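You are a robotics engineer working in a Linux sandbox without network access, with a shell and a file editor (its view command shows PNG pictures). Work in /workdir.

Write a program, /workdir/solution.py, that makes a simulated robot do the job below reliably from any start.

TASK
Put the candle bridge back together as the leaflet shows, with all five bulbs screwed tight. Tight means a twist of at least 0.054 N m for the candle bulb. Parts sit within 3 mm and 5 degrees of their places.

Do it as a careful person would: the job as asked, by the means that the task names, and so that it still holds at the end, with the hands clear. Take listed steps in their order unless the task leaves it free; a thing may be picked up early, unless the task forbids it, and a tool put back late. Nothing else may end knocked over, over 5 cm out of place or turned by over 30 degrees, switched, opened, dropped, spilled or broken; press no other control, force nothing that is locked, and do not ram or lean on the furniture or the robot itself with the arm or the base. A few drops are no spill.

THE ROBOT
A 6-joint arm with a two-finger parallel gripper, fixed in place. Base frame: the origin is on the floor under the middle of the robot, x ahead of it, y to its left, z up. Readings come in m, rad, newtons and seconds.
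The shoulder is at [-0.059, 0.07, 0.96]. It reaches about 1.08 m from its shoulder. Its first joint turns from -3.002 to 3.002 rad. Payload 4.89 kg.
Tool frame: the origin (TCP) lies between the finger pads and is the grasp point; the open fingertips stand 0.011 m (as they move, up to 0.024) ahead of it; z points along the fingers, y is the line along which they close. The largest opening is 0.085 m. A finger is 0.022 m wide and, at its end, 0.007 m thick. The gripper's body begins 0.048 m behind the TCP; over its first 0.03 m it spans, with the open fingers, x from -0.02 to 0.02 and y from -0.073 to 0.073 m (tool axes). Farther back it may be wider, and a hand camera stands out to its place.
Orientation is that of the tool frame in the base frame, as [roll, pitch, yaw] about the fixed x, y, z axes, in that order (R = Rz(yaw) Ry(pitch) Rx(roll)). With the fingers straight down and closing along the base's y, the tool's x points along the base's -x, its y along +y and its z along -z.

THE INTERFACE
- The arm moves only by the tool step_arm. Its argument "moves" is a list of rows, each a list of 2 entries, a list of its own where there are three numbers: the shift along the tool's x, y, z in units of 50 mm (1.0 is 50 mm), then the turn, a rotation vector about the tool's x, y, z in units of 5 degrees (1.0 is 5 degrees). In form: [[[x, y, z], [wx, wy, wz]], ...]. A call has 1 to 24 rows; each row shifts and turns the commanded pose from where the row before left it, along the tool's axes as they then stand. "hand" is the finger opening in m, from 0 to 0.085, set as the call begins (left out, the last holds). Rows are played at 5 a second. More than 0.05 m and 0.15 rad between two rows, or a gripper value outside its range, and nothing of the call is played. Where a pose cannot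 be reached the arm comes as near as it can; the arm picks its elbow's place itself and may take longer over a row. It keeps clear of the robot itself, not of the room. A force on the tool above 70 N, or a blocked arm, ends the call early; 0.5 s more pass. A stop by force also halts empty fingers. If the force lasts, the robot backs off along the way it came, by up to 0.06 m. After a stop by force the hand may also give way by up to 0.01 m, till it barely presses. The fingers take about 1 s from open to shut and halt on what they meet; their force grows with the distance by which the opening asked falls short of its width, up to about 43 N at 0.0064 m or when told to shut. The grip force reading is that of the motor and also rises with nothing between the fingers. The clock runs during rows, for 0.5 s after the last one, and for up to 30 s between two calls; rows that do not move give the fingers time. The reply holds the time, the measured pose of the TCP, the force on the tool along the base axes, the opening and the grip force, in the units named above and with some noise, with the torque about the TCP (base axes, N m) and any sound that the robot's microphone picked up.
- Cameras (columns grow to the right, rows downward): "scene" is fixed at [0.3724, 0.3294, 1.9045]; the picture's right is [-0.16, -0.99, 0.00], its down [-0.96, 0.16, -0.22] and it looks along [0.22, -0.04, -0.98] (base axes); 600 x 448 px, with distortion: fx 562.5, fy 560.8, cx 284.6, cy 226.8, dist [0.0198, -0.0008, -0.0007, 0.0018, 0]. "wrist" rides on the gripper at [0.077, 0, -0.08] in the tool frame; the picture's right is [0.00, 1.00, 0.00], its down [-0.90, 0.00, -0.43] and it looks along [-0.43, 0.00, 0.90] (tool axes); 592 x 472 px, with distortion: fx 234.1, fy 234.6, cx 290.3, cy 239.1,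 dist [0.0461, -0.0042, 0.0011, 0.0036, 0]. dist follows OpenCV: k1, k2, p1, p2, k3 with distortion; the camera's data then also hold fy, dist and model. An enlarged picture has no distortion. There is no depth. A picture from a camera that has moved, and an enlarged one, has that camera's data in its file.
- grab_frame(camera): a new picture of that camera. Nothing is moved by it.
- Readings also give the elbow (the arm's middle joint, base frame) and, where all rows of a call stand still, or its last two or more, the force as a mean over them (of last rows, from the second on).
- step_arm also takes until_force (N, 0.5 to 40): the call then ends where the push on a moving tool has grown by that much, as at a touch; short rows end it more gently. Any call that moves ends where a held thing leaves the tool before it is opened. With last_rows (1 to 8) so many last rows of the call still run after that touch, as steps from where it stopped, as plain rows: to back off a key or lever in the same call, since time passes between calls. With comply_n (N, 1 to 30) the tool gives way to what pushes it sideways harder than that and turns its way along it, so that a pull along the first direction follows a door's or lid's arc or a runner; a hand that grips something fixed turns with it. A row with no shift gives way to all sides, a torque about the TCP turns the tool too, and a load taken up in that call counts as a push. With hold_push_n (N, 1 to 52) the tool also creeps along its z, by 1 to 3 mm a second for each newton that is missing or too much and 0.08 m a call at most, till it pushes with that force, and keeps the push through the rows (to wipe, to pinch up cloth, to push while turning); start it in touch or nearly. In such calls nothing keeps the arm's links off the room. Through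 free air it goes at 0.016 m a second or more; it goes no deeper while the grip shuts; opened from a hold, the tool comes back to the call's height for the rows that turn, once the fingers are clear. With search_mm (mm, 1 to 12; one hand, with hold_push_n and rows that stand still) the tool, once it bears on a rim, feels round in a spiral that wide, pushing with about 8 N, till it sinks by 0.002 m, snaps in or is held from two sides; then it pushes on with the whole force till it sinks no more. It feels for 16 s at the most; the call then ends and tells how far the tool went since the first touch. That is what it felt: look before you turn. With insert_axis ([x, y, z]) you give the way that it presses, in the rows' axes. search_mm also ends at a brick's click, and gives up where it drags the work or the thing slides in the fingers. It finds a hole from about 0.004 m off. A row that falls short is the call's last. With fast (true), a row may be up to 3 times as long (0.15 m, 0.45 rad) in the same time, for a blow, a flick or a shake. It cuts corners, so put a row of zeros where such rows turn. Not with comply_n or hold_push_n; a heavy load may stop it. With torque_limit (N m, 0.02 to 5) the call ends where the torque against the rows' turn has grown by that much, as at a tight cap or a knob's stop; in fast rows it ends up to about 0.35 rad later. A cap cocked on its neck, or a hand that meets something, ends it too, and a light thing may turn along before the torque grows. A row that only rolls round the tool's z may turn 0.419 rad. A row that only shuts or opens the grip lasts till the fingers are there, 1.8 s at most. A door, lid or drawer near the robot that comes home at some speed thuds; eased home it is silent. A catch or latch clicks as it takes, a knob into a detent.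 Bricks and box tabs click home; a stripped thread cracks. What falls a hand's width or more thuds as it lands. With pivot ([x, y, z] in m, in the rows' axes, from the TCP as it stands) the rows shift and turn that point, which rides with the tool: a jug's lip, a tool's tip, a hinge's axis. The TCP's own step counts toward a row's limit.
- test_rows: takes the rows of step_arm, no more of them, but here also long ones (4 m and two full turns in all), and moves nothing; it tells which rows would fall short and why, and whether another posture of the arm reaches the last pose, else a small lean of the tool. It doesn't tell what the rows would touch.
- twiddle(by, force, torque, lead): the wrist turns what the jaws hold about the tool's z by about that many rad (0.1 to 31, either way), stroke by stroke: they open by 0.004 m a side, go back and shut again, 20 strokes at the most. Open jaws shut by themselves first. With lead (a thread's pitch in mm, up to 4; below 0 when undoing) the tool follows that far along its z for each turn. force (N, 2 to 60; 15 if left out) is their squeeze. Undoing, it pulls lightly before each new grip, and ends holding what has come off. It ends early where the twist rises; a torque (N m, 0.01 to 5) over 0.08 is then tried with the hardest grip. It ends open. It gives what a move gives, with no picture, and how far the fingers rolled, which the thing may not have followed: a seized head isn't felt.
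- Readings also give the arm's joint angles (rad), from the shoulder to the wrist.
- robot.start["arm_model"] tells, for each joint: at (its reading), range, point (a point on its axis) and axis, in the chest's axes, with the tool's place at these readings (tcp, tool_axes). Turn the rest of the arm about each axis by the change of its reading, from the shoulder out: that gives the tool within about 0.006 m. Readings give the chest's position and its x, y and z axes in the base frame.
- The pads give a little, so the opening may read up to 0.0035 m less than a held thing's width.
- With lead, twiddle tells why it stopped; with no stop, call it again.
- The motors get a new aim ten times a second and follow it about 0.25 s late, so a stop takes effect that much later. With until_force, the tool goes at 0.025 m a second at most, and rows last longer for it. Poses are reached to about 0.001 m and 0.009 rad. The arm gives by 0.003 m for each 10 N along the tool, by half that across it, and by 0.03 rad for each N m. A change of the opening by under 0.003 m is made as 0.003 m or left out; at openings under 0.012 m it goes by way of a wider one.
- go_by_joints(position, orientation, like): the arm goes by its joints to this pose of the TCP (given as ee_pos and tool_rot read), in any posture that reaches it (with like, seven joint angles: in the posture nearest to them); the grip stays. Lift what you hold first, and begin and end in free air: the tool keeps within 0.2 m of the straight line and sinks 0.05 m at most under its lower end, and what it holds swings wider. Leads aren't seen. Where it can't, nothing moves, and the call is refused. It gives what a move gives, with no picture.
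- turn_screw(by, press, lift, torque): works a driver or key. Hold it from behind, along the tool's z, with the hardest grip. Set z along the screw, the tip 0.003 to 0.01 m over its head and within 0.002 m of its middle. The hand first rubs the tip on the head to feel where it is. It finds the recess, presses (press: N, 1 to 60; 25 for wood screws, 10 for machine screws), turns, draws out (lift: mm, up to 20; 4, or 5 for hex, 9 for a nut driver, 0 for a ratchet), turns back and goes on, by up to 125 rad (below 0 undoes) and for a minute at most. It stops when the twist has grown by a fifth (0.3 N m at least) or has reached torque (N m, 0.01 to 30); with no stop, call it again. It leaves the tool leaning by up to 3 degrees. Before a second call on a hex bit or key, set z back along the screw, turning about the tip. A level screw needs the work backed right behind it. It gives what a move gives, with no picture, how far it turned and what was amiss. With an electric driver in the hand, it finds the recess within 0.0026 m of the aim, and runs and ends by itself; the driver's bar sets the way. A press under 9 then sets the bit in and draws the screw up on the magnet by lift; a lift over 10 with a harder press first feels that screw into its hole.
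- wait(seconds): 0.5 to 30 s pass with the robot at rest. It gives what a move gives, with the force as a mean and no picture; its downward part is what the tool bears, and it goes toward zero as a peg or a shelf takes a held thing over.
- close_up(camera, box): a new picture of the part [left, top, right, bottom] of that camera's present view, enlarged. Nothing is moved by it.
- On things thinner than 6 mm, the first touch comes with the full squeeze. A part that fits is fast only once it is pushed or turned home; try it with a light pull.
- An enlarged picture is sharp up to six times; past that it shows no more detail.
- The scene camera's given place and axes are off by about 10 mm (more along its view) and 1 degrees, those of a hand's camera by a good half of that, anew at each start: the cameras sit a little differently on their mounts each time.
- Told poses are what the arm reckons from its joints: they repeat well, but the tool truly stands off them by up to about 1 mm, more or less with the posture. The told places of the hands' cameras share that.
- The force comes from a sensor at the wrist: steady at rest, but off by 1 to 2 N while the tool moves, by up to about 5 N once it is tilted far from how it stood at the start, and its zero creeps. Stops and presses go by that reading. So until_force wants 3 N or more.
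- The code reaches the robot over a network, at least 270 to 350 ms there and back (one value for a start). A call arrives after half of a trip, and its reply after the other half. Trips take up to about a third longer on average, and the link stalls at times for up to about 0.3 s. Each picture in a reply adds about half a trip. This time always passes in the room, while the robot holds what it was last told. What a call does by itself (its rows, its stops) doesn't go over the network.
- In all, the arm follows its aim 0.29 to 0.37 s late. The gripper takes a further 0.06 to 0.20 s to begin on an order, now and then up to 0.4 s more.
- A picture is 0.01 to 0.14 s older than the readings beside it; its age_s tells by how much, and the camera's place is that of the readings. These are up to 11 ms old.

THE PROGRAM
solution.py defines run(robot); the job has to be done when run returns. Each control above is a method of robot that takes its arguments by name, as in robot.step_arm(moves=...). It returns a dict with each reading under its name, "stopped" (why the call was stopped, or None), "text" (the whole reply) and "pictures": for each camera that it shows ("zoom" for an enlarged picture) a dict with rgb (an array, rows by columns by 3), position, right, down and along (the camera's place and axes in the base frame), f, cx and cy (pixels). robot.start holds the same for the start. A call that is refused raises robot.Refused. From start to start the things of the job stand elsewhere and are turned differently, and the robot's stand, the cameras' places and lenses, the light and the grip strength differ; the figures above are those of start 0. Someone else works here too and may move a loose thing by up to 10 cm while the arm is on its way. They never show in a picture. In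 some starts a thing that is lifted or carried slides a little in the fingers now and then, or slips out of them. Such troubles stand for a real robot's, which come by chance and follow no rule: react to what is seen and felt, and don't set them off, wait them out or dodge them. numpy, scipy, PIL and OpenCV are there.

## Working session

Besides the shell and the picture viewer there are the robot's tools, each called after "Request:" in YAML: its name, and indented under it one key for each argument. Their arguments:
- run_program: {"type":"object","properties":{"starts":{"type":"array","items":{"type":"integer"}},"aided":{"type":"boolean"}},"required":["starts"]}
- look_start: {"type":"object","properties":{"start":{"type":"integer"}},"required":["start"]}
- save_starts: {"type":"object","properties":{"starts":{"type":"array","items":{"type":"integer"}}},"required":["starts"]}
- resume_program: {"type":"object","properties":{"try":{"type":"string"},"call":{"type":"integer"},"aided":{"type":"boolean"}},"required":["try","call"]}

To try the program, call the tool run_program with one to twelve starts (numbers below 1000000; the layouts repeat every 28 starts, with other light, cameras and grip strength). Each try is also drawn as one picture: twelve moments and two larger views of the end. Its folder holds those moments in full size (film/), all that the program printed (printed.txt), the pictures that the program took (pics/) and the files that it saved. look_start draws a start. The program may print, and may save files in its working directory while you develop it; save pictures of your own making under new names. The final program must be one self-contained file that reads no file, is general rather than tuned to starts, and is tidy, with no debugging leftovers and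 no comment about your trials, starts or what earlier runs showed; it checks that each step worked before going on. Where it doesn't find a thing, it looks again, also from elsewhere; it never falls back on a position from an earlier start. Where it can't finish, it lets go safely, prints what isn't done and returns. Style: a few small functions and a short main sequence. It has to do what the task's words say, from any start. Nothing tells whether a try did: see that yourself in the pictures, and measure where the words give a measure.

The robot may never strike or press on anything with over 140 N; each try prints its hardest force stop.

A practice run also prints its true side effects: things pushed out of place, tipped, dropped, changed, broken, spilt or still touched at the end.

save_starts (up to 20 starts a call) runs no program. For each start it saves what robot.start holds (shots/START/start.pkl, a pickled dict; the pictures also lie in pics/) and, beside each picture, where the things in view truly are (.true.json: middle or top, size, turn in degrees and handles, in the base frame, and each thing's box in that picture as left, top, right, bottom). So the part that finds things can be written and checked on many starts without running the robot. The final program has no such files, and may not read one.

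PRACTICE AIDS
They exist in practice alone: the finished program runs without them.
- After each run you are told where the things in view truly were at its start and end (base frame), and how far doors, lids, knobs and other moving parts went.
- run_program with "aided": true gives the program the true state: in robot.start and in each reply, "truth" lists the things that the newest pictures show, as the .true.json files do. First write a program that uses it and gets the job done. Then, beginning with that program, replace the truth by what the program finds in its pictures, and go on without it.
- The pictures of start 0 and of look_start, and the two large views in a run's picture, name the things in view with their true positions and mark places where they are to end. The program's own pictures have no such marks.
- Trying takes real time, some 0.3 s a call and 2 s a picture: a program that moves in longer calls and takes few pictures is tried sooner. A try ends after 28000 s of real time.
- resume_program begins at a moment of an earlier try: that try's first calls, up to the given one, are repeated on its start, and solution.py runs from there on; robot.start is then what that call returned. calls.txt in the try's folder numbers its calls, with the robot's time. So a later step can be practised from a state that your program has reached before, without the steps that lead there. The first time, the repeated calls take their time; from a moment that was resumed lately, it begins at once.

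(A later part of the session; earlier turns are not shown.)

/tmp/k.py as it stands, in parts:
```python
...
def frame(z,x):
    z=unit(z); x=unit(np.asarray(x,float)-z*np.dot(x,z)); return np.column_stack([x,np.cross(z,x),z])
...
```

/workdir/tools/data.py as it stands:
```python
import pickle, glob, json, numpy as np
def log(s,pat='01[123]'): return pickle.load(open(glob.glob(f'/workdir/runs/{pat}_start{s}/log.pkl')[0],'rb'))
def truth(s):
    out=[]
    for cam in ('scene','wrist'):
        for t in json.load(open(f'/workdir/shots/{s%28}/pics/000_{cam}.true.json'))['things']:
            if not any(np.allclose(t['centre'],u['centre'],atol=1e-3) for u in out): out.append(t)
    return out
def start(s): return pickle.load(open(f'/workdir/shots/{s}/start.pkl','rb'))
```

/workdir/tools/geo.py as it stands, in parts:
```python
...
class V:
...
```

View /tmp/a.png

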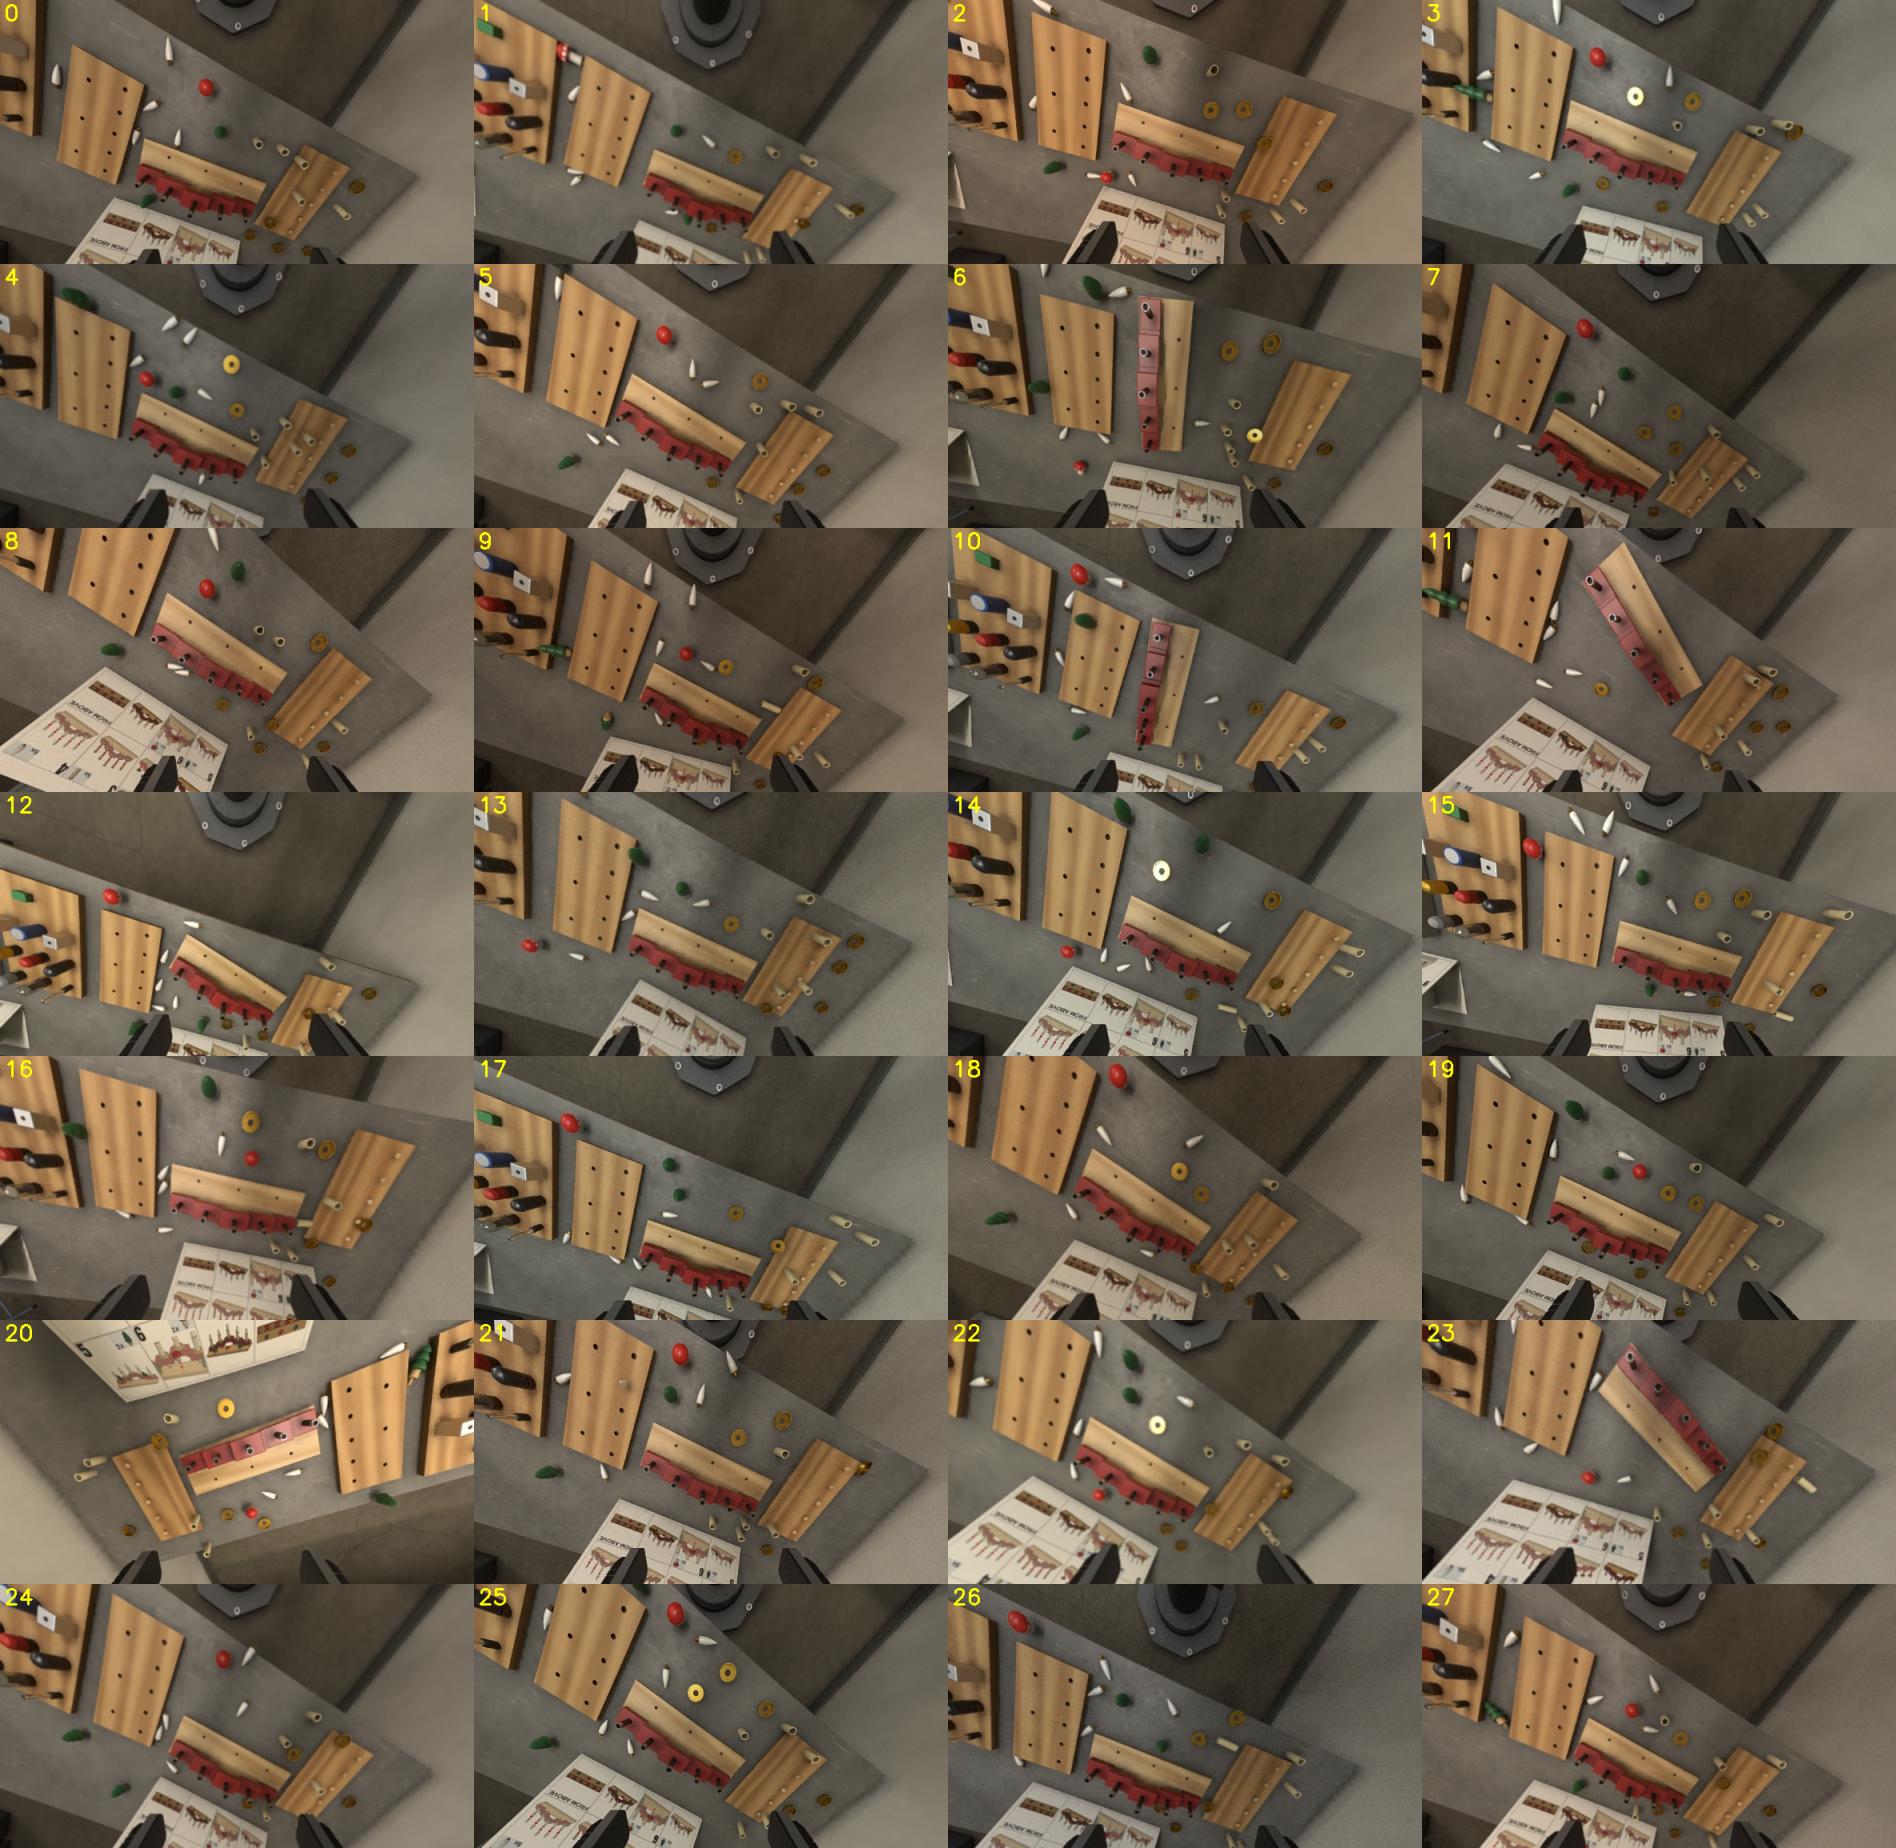

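```bash
cd /workdir; cat > src/10_base.py <<'E'
"""Put the candle bridge together: drip rings, sleeves, bulbs (screwed tight), firs and the toadstool.

Every thing on the table has a shape model. The models are fitted to pictures of the wrist camera, and
grasps and paths are planned against them. Lengths are in m, except in the shape tables (mm).
"""
import itertools
from collections import namedtuple

import cv2
import numpy as np
from scipy.spatial.transform import Rotation

MM, DEG = 0.001, np.pi / 180
X, Y, UP = np.eye(3)
RANDOM = np.random.default_rng(1)


class Trouble(Exception):
    """A step did not work; the caller may look again and try anew."""


# ---------------------------------------------------------------- geometry

def dot(a, b):
    return np.einsum('...i,...i->...', a, b)


def length(v):
    return np.sqrt(dot(v, v))


def unit(v):
    return v / np.maximum(length(v), 1e-12)[..., None]


def angle(a, b):
    return np.arccos(np.clip(dot(unit(a), unit(b)), -1, 1))


def heading(yaw, rise=0.0):
    """Unit vectors of the given compass direction and angle over the horizon."""
    return np.stack(np.broadcast_arrays(np.cos(yaw) * np.cos(rise), np.sin(yaw) * np.cos(rise), np.sin(rise)), -1)


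def pose(place=(0, 0, 0), axes=np.eye(3)):
    place = np.asarray(place, float)
    result = np.zeros(np.broadcast_shapes(place.shape[:-1], axes.shape[:-2]) + (4, 4))
    result[..., :3, :3], result[..., :3, 3], result[..., 3, 3] = axes, place, 1
    return result


def turn(vector):
    vector = np.asarray(vector, float)
    return Rotation.from_rotvec(vector.reshape(-1, 3)).as_matrix().reshape(vector.shape + (3,))


def turn_between(a, b):
    """Rotation vector that takes pose a to pose b, in the axes of a."""
    return Rotation.from_matrix(np.swapaxes(a[..., :3, :3], -1, -2) @ b[..., :3, :3]).as_rotvec()


def axes_from(z, towards_x):
    y = unit(np.cross(z, towards_x))
    return np.stack(np.broadcast_arrays(np.cross(y, z), y, z), -1)


def inverse(frame):
    axes = np.swapaxes(frame[..., :3, :3], -1, -2)
    return pose(-np.einsum('...ij,...j->...i', axes, frame[..., :3, 3]), axes)


def carry(frame, points):
    """Points of a frame (or of each of many frames) in the outer frame."""
    origin = frame[..., None, :3, 3] if frame.ndim > 2 else frame[:3, 3]
    return points @ np.swapaxes(frame[..., :3, :3], -1, -2) + origin


def shifted(frame, by):
    return pose(frame[..., :3, 3] + by, frame[..., :3, :3])


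def nudged(frame, change, about):
    """The frame shifted by change[:3] and turned by change[3:] about a point, all in outer axes."""
    rotation = turn(change[..., 3:])
    arm = np.einsum('...ij,...j->...i', rotation, frame[..., :3, 3] - about)
    return pose(about + change[..., :3] + arm, rotation @ frame[..., :3, :3])


def spaced(start, end, step):
    """Middles of the equal pieces, each at most a step long, between two points."""
    start, end = np.atleast_1d(start).astype(float), np.atleast_1d(end).astype(float)
    count = max(1, int(np.ceil(length(end - start) / step)))
    return start + (end - start) * ((np.arange(count) + 0.5) / count)[:, None]


def ramp(values, zero, one):
    return np.clip((values - zero) / (one - zero), 0, 1)

E
cat > src/20_shapes.py <<'E'

# ---------------------------------------------------------------- shapes

class Box:
    """A cuboid between two corners (mm); the colour is that of its top."""

    def __init__(self, low, high, colour=None, seen=True):
        self.low, self.high = np.array(low) * MM, np.array(high) * MM
        self.colour, self.seen = colour, seen
        self.hull = np.array(list(itertools.product(*zip(self.low, self.high))))

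    def distance(self, points):
        over = np.maximum(self.low - points, points - self.high)
        return length(np.maximum(over, 0)) + np.minimum(over.max(-1), 0)

    def outline(self, eye, step):
        edges = [(a, b) for a, b in itertools.combinations(self.hull, 2) if np.count_nonzero(a - b) == 1]
        lines = [spaced(a, b, step) for a, b in edges]
        return np.vstack(lines), np.vstack([0 * line + unit(b - a) for line, (a, b) in zip(lines, edges)])

    def patches(self):
        xs, ys = (spaced(self.low[k], self.high[k], 0.025)[:, 0] for k in (0, 1))
        points = np.array(list(itertools.product(xs, ys, [self.high[2]])))
        return points, 0 * points + UP * np.prod((self.high - self.low)[:2]) / len(points)


class Lathe:
    """A turned body with an upright axis; the profile (radius, height in mm) runs outward at the bottom."""
    CELL, MARGIN = 0.2 * MM, 20 * MM

    def __init__(self, profile, colour=None, at=(0, 0, 0), seen=True, rims=None):
        self.profile, self.at = np.array(profile, float) * MM, np.array(at) * MM
        self.colour, self.seen = colour, seen
        self.sides = list(zip(self.profile, self.profile[1:]))
        self.rims = self.profile[self.profile[:, 0] > 0] if rims is None else np.array(rims).reshape(-1, 2) * MM
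        self.hull = np.vstack([self.circle(r, z, 12)[0] for r, z in self.profile])
        self.low, self.high = self.hull.min(0), self.hull.max(0)
        self.corner = np.array([0, self.profile[:, 1].min() - self.MARGIN])
        size = np.int32((self.profile.max(0) + self.MARGIN - self.corner) / self.CELL)
        solid = np.zeros(size[::-1], np.uint8)
        cv2.fillPoly(solid, [np.int32(np.round((self.profile - self.corner) / self.CELL))], 1)
        outside, inside = (cv2.distanceTransform(mask, cv2.DIST_L2, 5) for mask in (1 - solid, solid))
        self.table = (outside - np.maximum(inside - 1, 0)) * self.CELL

    def circle(self, radius, height, count):
        outward = heading((np.arange(count) + 0.5) * 2 * np.pi / count)
        return self.at + radius * outward + height * UP, outward

    def distance(self, points):
        local = points - self.at
        cells = (np.stack([np.hypot(local[..., 0], local[..., 1]), local[..., 2]], -1) - self.corner) / self.CELL
        near = np.clip(cells, 0, np.array(self.table.shape[::-1]) - 1)
        column, row = np.moveaxis(np.int32(near + 0.5), -1, 0)
        return self.table[row, column] + length(cells - near) * self.CELL

    def outline(self, eye, step):
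        """Points and tangents of the rims and of the lines where the surface turns away from the eye."""
        rims = [self.circle(r, z, max(12, int(2 * np.pi * r / step))) for r, z in self.rims]
        points, tangents = [p for p, _ in rims], [np.cross(UP, outward) for _, outward in rims]
        eye = eye - self.at
        for a, b in self.sides:
            (r, z), (dr, dz) = spaced(a, b, min(step, 5 * MM)).T, unit(b - a)
            cosine = (r[0] + dr * (eye[2] - z[0]) / dz) / max(np.hypot(*eye[:2]), 1e-6) if dz > 0.1 else 1
            for side in (-1, 1) if abs(cosine) < 1 and length(b - a) > 1.5 * MM else ():
                outward = heading(np.arctan2(eye[1], eye[0]) + side * np.arccos(cosine))
                points.append(self.at + r[:, None] * outward + z[:, None] * UP)
                tangents.append(np.tile(dr * outward + dz * UP, (len(r), 1)))
        return np.vstack(points), np.vstack(tangents)

    def patches(self):
        """Points of the surface with their normals, which are as long as the patches are large."""
        points, normals = [], []
        for a, b in self.sides:
            stations = spaced(a, b, 7 * MM)
            dr, dz = (b - a) / len(stations)
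            for r, z in stations:
                ring, outward = self.circle(r, z, 8 if r < 12 * MM else 14)
                points.append(ring)
                normals.append((dz * outward - dr * UP) * 2 * np.pi * r / len(ring))
        return np.vstack(points), np.vstack(normals)


class Shape:
    """A kind of thing: solid pieces, the holes seen in them, and the coloured skin by which it is found."""

    def __init__(self, name, pieces, holes=(), skin=None, step=3 * MM):
        self.name, self.pieces, self.holes, self.step = name, pieces, holes, step
        self.hull = np.vstack([piece.hull for piece in pieces])
        self.low, self.high = self.hull.min(0), self.hull.max(0)
        self.middle = (self.low + self.high) / 2
        self.skin = [(piece.colour, *piece.patches()) for piece in skin or pieces if piece.colour]
        self.colour = self.skin[0][0] if self.skin else None

    def distance(self, points, reach):
        """Signed distance of the points from the surface, capped at the reach."""
        result = np.full(len(points), reach)
        near = np.flatnonzero(np.all((points > self.low - reach) & (points < self.high + reach), -1))
        for piece in self.pieces if len(near) else ():
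            close = near[np.all((points[near] > piece.low - reach) & (points[near] < piece.high + reach), -1)]
            result[close] = np.minimum(result[close], piece.distance(points[close]))
        return result

    def outline(self, eye):
        lines = [piece.outline(eye, self.step) for piece in [*self.pieces, *self.holes] if piece.seen]
        return np.vstack([points for points, _ in lines]), np.vstack([tangents for _, tangents in lines])


def rod(radius, height, at, **more):
    return Lathe([(0, 0), (radius, 0), (radius, height), (0, height)], at=at, **more)


def hole(radius, at):
    return Lathe([(radius, 0), (0, 0)], at=at)


RING = Shape('drip ring', [Lathe([(7.1, 0), (19.65, 0), (19.65, 12), (17.7, 12), (17.7, 3.5), (7.1, 3.5), (7.1, 0)])],
             skin=[Lathe([(7, 0), (19.65, 0), (19.65, 12), (7, 12)], 'brass')])
SLEEVE = Shape('candle sleeve', [Lathe([(7, 0), (9.2, 0), (9.2, 59.5), (7, 59.5), (7, 0)])],
               skin=[Lathe([(7, 0), (9.2, 0), (9.2, 59.5), (7, 59.5)], 'cream')])
BULB = Shape('candle bulb', [Lathe([(0, 0), (2.5, 0.5), (4.7, 3), (4.7, 9.5), (6.2, 9.7), (7.55, 12.5), (7.55, 25),
                                    (5, 38), (1.2, 50.4), (0, 50.4)], rims=[(6.2, 9.7)])],
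             skin=[Lathe([(0, 9.6), (7.55, 11), (7.55, 25), (5, 38), (1.2, 50.4)], 'white'),
                   Lathe([(0, 0), (4.7, 2), (4.7, 9.5)], 'brass')])
FIR = Shape('fir tree', [Lathe([(0, 0), (4, 0), (4, 10), (10, 10), (10, 24), (16, 24), (16, 31), (11, 41), (13.3, 41),
                                (13.3, 47), (8.5, 56), (10, 56), (10, 61), (1.2, 75), (0, 75)])],
            skin=[Lathe([(9, 24), (16, 24), (15.5, 31), (12, 47), (9, 61), (1, 75)], 'green')])
TOADSTOOL = Shape('toadstool', [Lathe([(0, 0), (4, 0), (4, 10), (9.4, 10), (8.5, 35), (17, 35), (17, 45), (12, 52.5),
                                       (4, 56), (0, 56)])],
                  skin=[Lathe([(8, 35), (17, 35), (17, 45), (12, 52.5), (4, 56), (0, 56)], 'red'),
                        Lathe([(0, 10), (9.4, 10), (9, 25)], 'white')])

POSTS = [(-140, 30, 109), (140, 30, 109), (-70, 30, 136), (70, 30, 136), (0, 30, 163)]
BRIDGE_HOLES = [(-105, -32, 20), (105, -32, 20), (0, -32, 20)]
POST_LENGTH = 64
BRIDGE_BLOCKS = [Box((x - 34, 10, z - 88), (x + 34, 50, z - POST_LENGTH), 'red') for x, _, z in POSTS]
BRIDGE = Shape('candle bridge',
               [Box((-175, -58, 0), (175, 58, 20)), *BRIDGE_BLOCKS,
                *[rod(6.5, POST_LENGTH, (x, y, z - POST_LENGTH)) for x, y, z in POSTS]],
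               holes=[hole(4.25, at) for at in BRIDGE_HOLES] + [hole(5, at) for at in POSTS],
               skin=[*BRIDGE_BLOCKS, Box((-175, -58, 0), (175, 0, 20), 'wood')], step=10 * MM)
PEG_BOARD = Shape('peg board', [Box((-75, -140, 0), (75, 140, 12), 'wood'),
                                *[rod(6.25, 13, (-42, y, 12)) for y in range(-110, 111, 55)]], step=10 * MM)
HOLE_BOARD = Shape('hole board', [Box((-75, -140, 0), (75, 140, 22), 'wood')],
                   holes=[hole(5.25, (-40, y, 22)) for y in range(-110, 111, 55)]
                   + [hole(4.5, (35, y, 22)) for y in (-90, 0, 90)], step=10 * MM)
VALVE_RACK = Shape('valve rack', [Box((-90, -150, 0), (90, 150, 24), 'wood'), Box((4, -124, 24), (36, -100, 45)),
                                  *[rod(20, top - 24, (x, y, 24), seen=False) for x in (-62, 0, 62)
                                    for y, top in ((-34, 82), (38, 95), (113, 113))]], step=10 * MM)
LEAFLET = Shape('leaflet', [Box((-212, 0, -3), (212, 305, 0), 'paper')], step=15 * MM)
LEAFLET_SLOPE = 60.4 * DEG


class Thing:
    """A shape at a pose in the base frame."""

    def __init__(self, shape, frame):
        self.shape, self.pose = shape, frame

    @property
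    def middle(self):
        return carry(self.pose, self.shape.middle)

    @property
    def axis(self):
        return self.pose[:3, 2]

    def distance(self, points, reach):
        return self.shape.distance(carry(inverse(self.pose), points), reach)


def distance_to(things, points, reach):
    """Distance of each point from the nearest of the things, capped at the reach."""
    flat = points.reshape(-1, 3)
    result = np.full(len(flat), reach)
    for thing in things:
        corners = carry(thing.pose, thing.shape.hull)
        low, high = corners.min(0) - reach, corners.max(0) + reach
        near = np.flatnonzero((flat[:, 2] < high[2]) & (flat[:, 0] > low[0]) & (flat[:, 0] < high[0])
                              & (flat[:, 1] > low[1]) & (flat[:, 1] < high[1]))
        if len(near):
            result[near] = np.minimum(result[near], thing.distance(flat[near], reach))
    return result.reshape(points.shape[:-1])


SIGHT_STEPS = np.concatenate([[1, 2, 3.2, 4.6, 6.2, 8, 10, 12.5, 15, 18], np.arange(22, 130, 6), np.arange(130, 320, 10)]) * MM


def in_sight(points, eye, things):
    """Tells for each point whether no thing lies between it and the eye."""
    along = np.minimum(SIGHT_STEPS, length(eye - points)[..., None])
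    rays = points[..., None, :] + along[..., None] * unit(eye - points)[..., None, :]
    return np.all(distance_to(things, rays, 5 * MM) > np.minimum(0.025 * along - 0.45 * MM, 3 * MM), -1)

E
python3 - <<'E'
import sys; sys.path.insert(0,'tools')
from data import *; import cv2
# colour samples by eye-independent approach: sample window around truth projections, cluster
from geo import V
for s in (5,2,14,26):
    L=log(s); T=truth(s); print('start',s)
    tiles=[V(l['pic']) for l in L if l['tag']=='tile']
    for v in tiles: pass
    print([np.median(v.rgb.reshape(-1,3),0) for v in tiles[:4]])
    print({k:(np.round(v,3) if k!='rgb' else 0) for k,v in L[1]['pic'].items()} if s==5 else '', np.round(L[0]['pic']['along'],3))
E
```

```text
start 5
[array([92., 81., 66.]), array([91., 80., 64.]), array([93., 83., 68.]), array([81., 72., 59.])]
{'position': array([0.657, 0.013, 1.27 ]), 'right': array([-0.472,  0.881,  0.004]), 'down': array([0.796, 0.425, 0.432]), 'along': array([ 0.379,  0.207, -0.902]), 'f': np.float64(397.5), 'cx': np.float64(488.4), 'cy': np.float64(390.2), 'age_s': np.float64(0.046), 'rgb': 0} [ 0.378  0.208 -0.902]
start 2
[array([101.,  84.,  64.]), array([90., 76., 59.]), array([96., 82., 63.]), array([83., 69., 54.])]
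 [ 0.414  0.122 -0.902]
start 14
[array([90., 83., 69.]), array([94., 89., 76.]), array([99., 94., 80.]), array([84., 80., 68.])]
 [ 0.399  0.164 -0.902]
start 26
[array([76., 71., 59.]), array([73., 68., 59.]), array([74., 69., 59.]), array([75., 70., 61.])]
 [ 0.396  0.165 -0.903]
```

```bash
cd /workdir; cat > src/30_arm.py <<'E'

# ---------------------------------------------------------------- the arm's and the hand's geometry

SHOULDER = np.array([0.06, 0, 0.96])
UPPER_ARM, FOREARM, WRIST_SIDE, WRIST_DROP, HAND_LENGTH = 0.425, 0.3922, 0.1337, 0.0998, 0.2421
JOINT_LOW = np.array([-2.9, -1.5, 0.2, -1.1, 0.3, -2.98])
JOINT_HIGH = np.array([2.9, 1.9, 2.7, 4.7, 2.85, 2.98])
WIDE_OPEN = 0.085


def arm_points(joints):
    """Elbow, forearm's end, the two wrist centres, and the tool's pose."""
    q = np.moveaxis(joints, -1, 0)
    left = heading(q[0] + np.pi / 2)
    elbow = SHOULDER + UPPER_ARM * heading(q[0], np.pi / 2 - q[1])
    end = elbow + FOREARM * heading(q[0], np.pi / 2 - q[1] - q[2])
    drop = heading(q[0], q[3] - q[1] - q[2])
    z = np.cos(q[4])[..., None] * left + np.sin(q[4])[..., None] * np.cross(left, drop)
    x = -np.cos(q[5])[..., None] * drop - np.sin(q[5])[..., None] * np.cross(z, drop)
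    inner = end + WRIST_SIDE * left
    outer = inner + WRIST_DROP * drop
    return elbow, end, inner, outer, pose(outer + HAND_LENGTH * z, axes_from(z, x))


def tool_at(joints):
    return arm_points(joints)[-1]


def joints_for(tool):
    """Joint angles (elbow up) for tool poses; NaN where a pose is out of reach."""
    x, z = tool[..., :3, 0], tool[..., :3, 2]
    wrist = tool[..., :3, 3] - HAND_LENGTH * z - SHOULDER
    with np.errstate(invalid='ignore', divide='ignore'):
        swing = np.arctan2(wrist[..., 1], wrist[..., 0]) - np.arcsin(WRIST_SIDE / length(wrist[..., :2]))
        ahead, left = heading(swing), heading(swing + np.pi / 2)
        drop = unit(np.cross(z, left))
        end = wrist - WRIST_DROP * drop
        out, high = dot(end, ahead), end[..., 2]
        bend = np.arccos((out ** 2 + high ** 2 - UPPER_ARM ** 2 - FOREARM ** 2) / (2 * UPPER_ARM * FOREARM))
        lift = np.arctan2(out, high) - np.arctan2(FOREARM * np.sin(bend), UPPER_ARM + FOREARM * np.cos(bend))
        joints = np.stack([swing, lift, bend, lift + bend + np.arctan2(drop[..., 2], dot(drop, ahead)),
                           angle(z, left), np.arctan2(-dot(x, np.cross(z, drop)), -dot(x, drop))], -1)
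        return np.where(np.all((joints > JOINT_LOW) & (joints < JOINT_HIGH), -1)[..., None], joints, np.nan)


def fingertip(opening):
    """How far the fingertips stand ahead of the TCP."""
    return np.sqrt(0.0575 ** 2 - (opening / 2 - 0.0057) ** 2) - 0.033


def hand_boxes(opening):
    """Corners of the boxes that enclose what the wrist camera sees of the hand, in the tool frame."""
    h, t = opening / 2 / MM, fingertip(opening) / MM
    finger = [Box((-11, h, t - 38), (11, h + 7.5, t)), Box((-7, h, t - 38), (7, h + 13, t - 6)),
              Box((-19, 0.75 * h, -70), (19, h + 30, t - 35)), Box((-20, 0, -80), (20, 75, -49))]
    return [box.hull * side for box in finger for side in ([1, 1, 1], [1, -1, 1])]

E
cat > src/40_view.py <<'E'

# ---------------------------------------------------------------- pictures

def colour_map(name, rgb):
    """How much (0 to 1) each pixel looks like the named colour; rgb is given relative to the table's grey."""
    red, green, blue = np.moveaxis(np.log(rgb + 0.04), -1, 0)
    redness, yellowness = red - green, green - blue
    if name == 'wood':
        return ramp(yellowness, 0.12, 0.22) * ramp(redness, 0.03, 0.08) * ramp(redness, 0.5, 0.4)
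    if name == 'red':
        return ramp(redness - np.maximum(yellowness, 0), 0.12, 0.28)
    if name == 'paper':
        return ramp(green, 0.2, 0.4) * ramp(red - blue, 0.3, 0.2)


class Camera:
    """What is learnt about the wrist camera: its true place on its mount and how it shows the table's grey."""

    def __init__(self):
        self.mount, self.grey = np.zeros(6), np.full(3, 90.0)


class View:
    """An enlarged picture of the wrist camera, with the hand masked out."""

    def __init__(self, camera, picture, tool, opening):
        self.camera, self.tool = camera, tool
        self.rgb = np.asarray(picture['rgb'])[..., :3]
        self.focal, self.centre = picture['f'], np.array([picture['cx'], picture['cy']])
        self.told = pose(picture['position'], np.column_stack([picture[k] for k in ('right', 'down', 'along')]))
        self.smooth = cv2.GaussianBlur(self.rgb.astype(np.float32), (0, 0), 0.8)
        self.colours = {}
        self.free = np.ones(self.rgb.shape[:2], np.float32)
        self.free[self.cover([carry(tool, box) for box in hand_boxes(opening)], 3 * MM) > 0] = 0

    @property
    def pose(self):
        return self.told @ pose(self.camera.mount[:3], turn(self.camera.mount[3:]))

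    @property
    def eye(self):
        return self.pose[:3, 3]

    def project(self, points):
        """Pixels and depths of points of the base frame."""
        local = carry(inverse(self.pose), points)
        depth = np.maximum(local[..., 2], 0.01)
        return self.centre + self.focal * local[..., :2] / depth[..., None], depth

    def back_project(self, pixels, height):
        """The points at a given height that these pixels show."""
        rays = np.column_stack([(pixels - self.centre) / self.focal, np.ones(len(pixels))]) @ self.pose[:3, :3].T
        return self.eye + rays * ((height - self.eye[2]) / np.minimum(rays[:, 2], -0.05))[:, None]

    def cover(self, clouds, margin=0.0):
        """Mask of the convex hulls of some clouds of points."""
        mask = np.zeros(self.rgb.shape[:2], np.uint8)
        for cloud in clouds:
            pixels, depth = self.project(cloud)
            hull = cv2.convexHull(np.int32(np.clip(np.round(pixels), -8000, 8000)))
            cv2.fillConvexPoly(mask, hull, 1)
            cv2.polylines(mask, [hull], True, 1, int(np.clip(2 * margin * self.focal / depth.max(), 1, 200)))
        return mask

    def silhouette(self, things, margin=0.0):
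        return self.cover([carry(t.pose, piece.hull) for t in things for piece in t.shape.pieces], margin)

    def colour(self, name):
        """Map from -1 (not of this colour) over 0 (hidden by the hand) to 1."""
        if name not in self.colours:
            self.colours[name] = np.float32(2 * colour_map(name, self.smooth / self.camera.grey) - 1) * self.free
        return self.colours[name]


def sample(image, pixels):
    """Interpolated values of an image; zero outside it."""
    flat = np.float32(pixels.reshape(-1, 2))
    padded = np.vstack([flat, np.zeros((-len(flat) % 1000, 2), np.float32)]).reshape(-1, 1000, 2)
    values = cv2.remap(image, padded, None, cv2.INTER_LINEAR)
    return values.reshape((-1,) + image.shape[2:])[:len(flat)].reshape(pixels.shape[:-1] + image.shape[2:])

E
cat > src/50_fit.py <<'E'

# ---------------------------------------------------------------- fitting shapes to pictures

def colour_match(shape, frames, views, taken=None):
    """For many poses: the area (m2) seen in the right colour less that in a wrong one, and the area seen at all."""
    match, area = np.zeros((2, len(frames)))
    for view in views:
        eyes = carry(inverse(frames), view.eye[None])
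        for name, points, normals in shape.skin:
            pixels, _ = view.project(carry(frames, points))
            facing = np.maximum(unit(eyes[:, 0] - shape.middle) @ normals.T, 0)
            image = view.colour(name) if taken is None else np.minimum(view.colour(name), taken[view])
            match += dot(facing, sample(image, pixels))
            area += dot(facing, sample(view.free, pixels))
    return match, area


def climb(score, spread, rounds=8, tries=200):
    """Cross-entropy search for the change of pose that scores best."""
    best, mix = np.zeros(len(spread)), np.diag(spread)
    for _ in range(rounds):
        changes = best + RANDOM.standard_normal((tries, len(mix))) @ mix
        changes[0] = best
        elite = changes[np.argsort(-score(changes))[:tries // 10]]
        mix = np.vstack([0.9 * (elite - best) / np.sqrt(len(elite)), 0.3 * mix])
        mix = np.linalg.qr(mix, mode='r')
        best = elite[:len(elite) // 2].mean(0)
    return best


class Edges:
    """The visible outline of a thing in one view, with the picture's edge strength across it."""
    SAMPLES = 41

    def __init__(self, thing, view, others, reach, held=False):
        points, tangents = thing.shape.outline(carry(inverse(thing.pose), view.eye))
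        points, tangents = carry(thing.pose, points), tangents @ thing.pose[:3, :3].T
        pixels, depth = view.project(points)
        keep = sample(np.ones_like(view.free) if held else view.free, pixels) > 0.99
        keep[keep] = in_sight(points[keep], view.eye, [thing, *others])
        self.points, pixels, depth = points[keep], pixels[keep], depth[keep]
        self.view, self.count = view, keep.sum()
        if not self.count:
            return
        along = unit(view.project(self.points + 1e-4 * tangents[keep])[0] - pixels)
        across = along[:, ::-1] * [1, -1]
        self.pixel = depth / view.focal
        self.normals = np.column_stack([across, -dot(across, pixels - view.centre) / view.focal]) @ view.pose[:3, :3].T
        self.step = np.maximum(2 * reach / self.SAMPLES, 0.5 * self.pixel)
        offsets = (np.arange(self.SAMPLES + 2) - self.SAMPLES // 2 - 1) * (self.step / self.pixel)[:, None]
        lines = pixels[:, None] + offsets[..., None] * across[:, None]
        tones = np.sqrt(sum(sample(view.smooth, lines + k * along[:, None]) for k in (-2, 0, 2)) / 3 / view.camera.grey)
        self.strength = np.tanh(length(tones[:, 2:] - tones[:, :-2]) / 0.2)
        self.strength *= np.all((lines[:, 1:-1] > 1) & (lines[:, 1:-1] < np.array(view.free.shape[::-1]) - 2), -1)

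    def slopes(self, about):
        """How the outline moves across itself as the thing shifts and turns about a point."""
        return np.hstack([self.normals, np.cross(self.points - about, self.normals)])

    def score(self, moves):
        at = np.clip(np.int32(moves / self.step + self.SAMPLES / 2), 0, self.SAMPLES - 1)
        return self.strength[np.arange(self.count), at].sum(-1)

    def nearest(self, tolerance):
        """Offset and strength of the picture's edge that best answers each point of the outline."""
        left, middle, right = self.strength[:, :-2], self.strength[:, 1:-1], self.strength[:, 2:]
        peak = (middle > left) & (middle >= right) & (middle > 0.15)
        steps = np.arange(middle.shape[1]) - middle.shape[1] // 2
        offsets = (steps + 0.5 * (right - left) / np.maximum(2 * middle - left - right, 1e-6)) * self.step[:, None]
        tolerance = np.maximum(tolerance, self.pixel)[:, None]
        worth = peak * middle / (1 + (offsets / tolerance) ** 2) ** 2
        best = np.arange(self.count), worth.argmax(1)
        return np.where(peak[best], offsets[best], 0), worth[best]


def edges_of(thing, views, others, reach, held=False):
    found = [Edges(thing, view, [other for other in others if other is not thing], reach, held) for view in views]
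    return [edges for edges in found if edges.count > 5]


def align(thing, views, others, spread, held=False):
    """Search the neighbourhood of a thing's pose for where its outline lies on edges."""
    outlines = edges_of(thing, views, others, 2.5 * spread[:3].max(), held)
    about = thing.middle
    slopes = [edges.slopes(about) for edges in outlines]
    if outlines:
        change = climb(lambda c: sum(e.score(c @ s.T) for e, s in zip(outlines, slopes)), spread, tries=300)
        thing.pose = nudged(thing.pose, change, about)


def refine(things, views, others, spread, mount_spread=0.0, tolerances=(1.5 * MM, 0.8 * MM, 0.5 * MM), held=False):
    """Least-squares fit of things (and, if wanted, the camera's mount) to the nearest edges.

    The spread says how far each of the six pose values may be off. Returns the share of outline that is matched.
    """
    spread = np.concatenate([np.tile(spread, len(things)), np.zeros(6) + mount_spread])
    total, support = np.zeros(len(spread)), 0.0
    for tolerance in tolerances:
        rows, offsets, weights = [], [], []
        for k, thing in enumerate(things):
            for edges in edges_of(thing, views, others, 3 * tolerance, held):
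                row = np.zeros((edges.count, len(spread)))
                row[:, 6 * k:6 * k + 6] = edges.slopes(thing.middle)
                row[:, -6:] = -edges.slopes(edges.view.eye) @ np.kron(np.eye(2), edges.view.pose[:3, :3])
                offset, worth = edges.nearest(tolerance)
                rows.append(row * spread), offsets.append(offset), weights.append([worth, edges.pixel])
        if not rows:
            return 0.0
        rows, offsets, (worth, pixel) = np.vstack(rows), np.concatenate(offsets), np.hstack(weights)
        weighted = rows.T * worth / (pixel ** 2 + (0.3 * MM) ** 2)
        change = np.linalg.solve(weighted @ rows + np.eye(len(spread)), weighted @ offsets - total)
        total += change
        for k, thing in enumerate(things):
            thing.pose = nudged(thing.pose, (change * spread)[6 * k:6 * k + 6], thing.middle)
        views[0].camera.mount += (change * spread)[-6:]
        support = np.mean(worth > 0.15)
    return support

E
cat > tools/lib.py <<'E'
import glob, sys, time, pickle, os
exec(compile('\n'.join(open(f).read() for f in sorted(glob.glob('/workdir/src/*.py'))),'/workdir/build.py','exec'))
open('/workdir/build.py','w').write('\n'.join(open(f).read() for f in sorted(glob.glob('/workdir/src/*.py'))))
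sys.path.insert(0,'/workdir/tools')
from data import *
np.set_printoptions(suppress=True,linewidth=160,precision=3)
def draw(view,things,scale=1,held=(),crop=None,col=(0,255,255)):
    im=cv2.resize(view.rgb,None,fx=scale,fy=scale,interpolation=cv2.INTER_CUBIC)
    for t in things:
        e=Edges(t,view,[o for o in things if o is not t],0.001,t in held)
        if e.count:
            for u in (view.project(e.points)[0]+0.5)*scale-0.5: cv2.circle(im,(int(u[0]*16),int(u[1]*16)),12,col,-1,cv2.LINE_AA,4)
    return im
def sheet(ims,cols,f='/tmp/a.png',labels=None):
    h=max(i.shape[0] for i in ims); w=max(i.shape[1] for i in ims); rows=(len(ims)+cols-1)//cols
    M=np.zeros((h*rows,w*cols,3),np.uint8)
    for k,i in enumerate(ims):
        M[k//cols*h:k//cols*h+i.shape[0],k%cols*w:k%cols*w+i.shape[1]]=i
        if labels: cv2.putText(M,str(labels[k]),(k%cols*w+3,k//cols*h+14),0,0.45,(255,255,0),1,cv2.LINE_AA)
    cv2.imwrite(f,M[...,::-1])
def oldviews(L,cam,tag='tile'):
    return [View(cam,l['pic'],pose(l['p'],l['R']),l['w']) for l in L if l['tag']==tag or tag is None]
E
cat > /tmp/t1.py <<'E'
exec(open('/workdir/tools/lib.py').read())
q=np.array([0.3,0.1,1.7,1.8,1.4,0.5]); T=tool_at(q); print(joints_for(T))
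d=start(0); print(tool_at(np.delete(d['joint angles'],2))[:3,3],d['ee_pos'])
ims=[]
for s in (2,6,14,20):
    cam=Camera(); V=oldviews(log(s),cam)
    px=np.vstack([v.smooth[::4,::4].reshape(-1,3) for v in V[2:4]]); sat=np.ptp(np.log(px+4),axis=1); cam.grey=np.median(px[(sat<np.median(sat))],0); print(cam.grey)
    v=V[2]; r,g,b=np.moveaxis(np.log(v.smooth/cam.grey+0.04),-1,0)
    ims+= [v.rgb]+[cv2.applyColorMap(np.uint8(255*ramp(x,lo,hi)),cv2.COLORMAP_TURBO)[...,::-1]*np.uint8(v.free[...,None]) for x,lo,hi in ((r-g,-0.3,0.7),(g-b,-0.1,0.9))]
sheet(ims,3)
E
python3 /tmp/t1.py
```

```text
[0.3 0.1 1.7 1.8 1.4 0.5]
[0.19  0.482 1.01 ] [0.1896, 0.4817, 1.0108]
[89.294 77.988 65.506]
[67.236 62.581 53.456]
[88.575 87.13  78.829]
[106.556  97.818  84.008]
```

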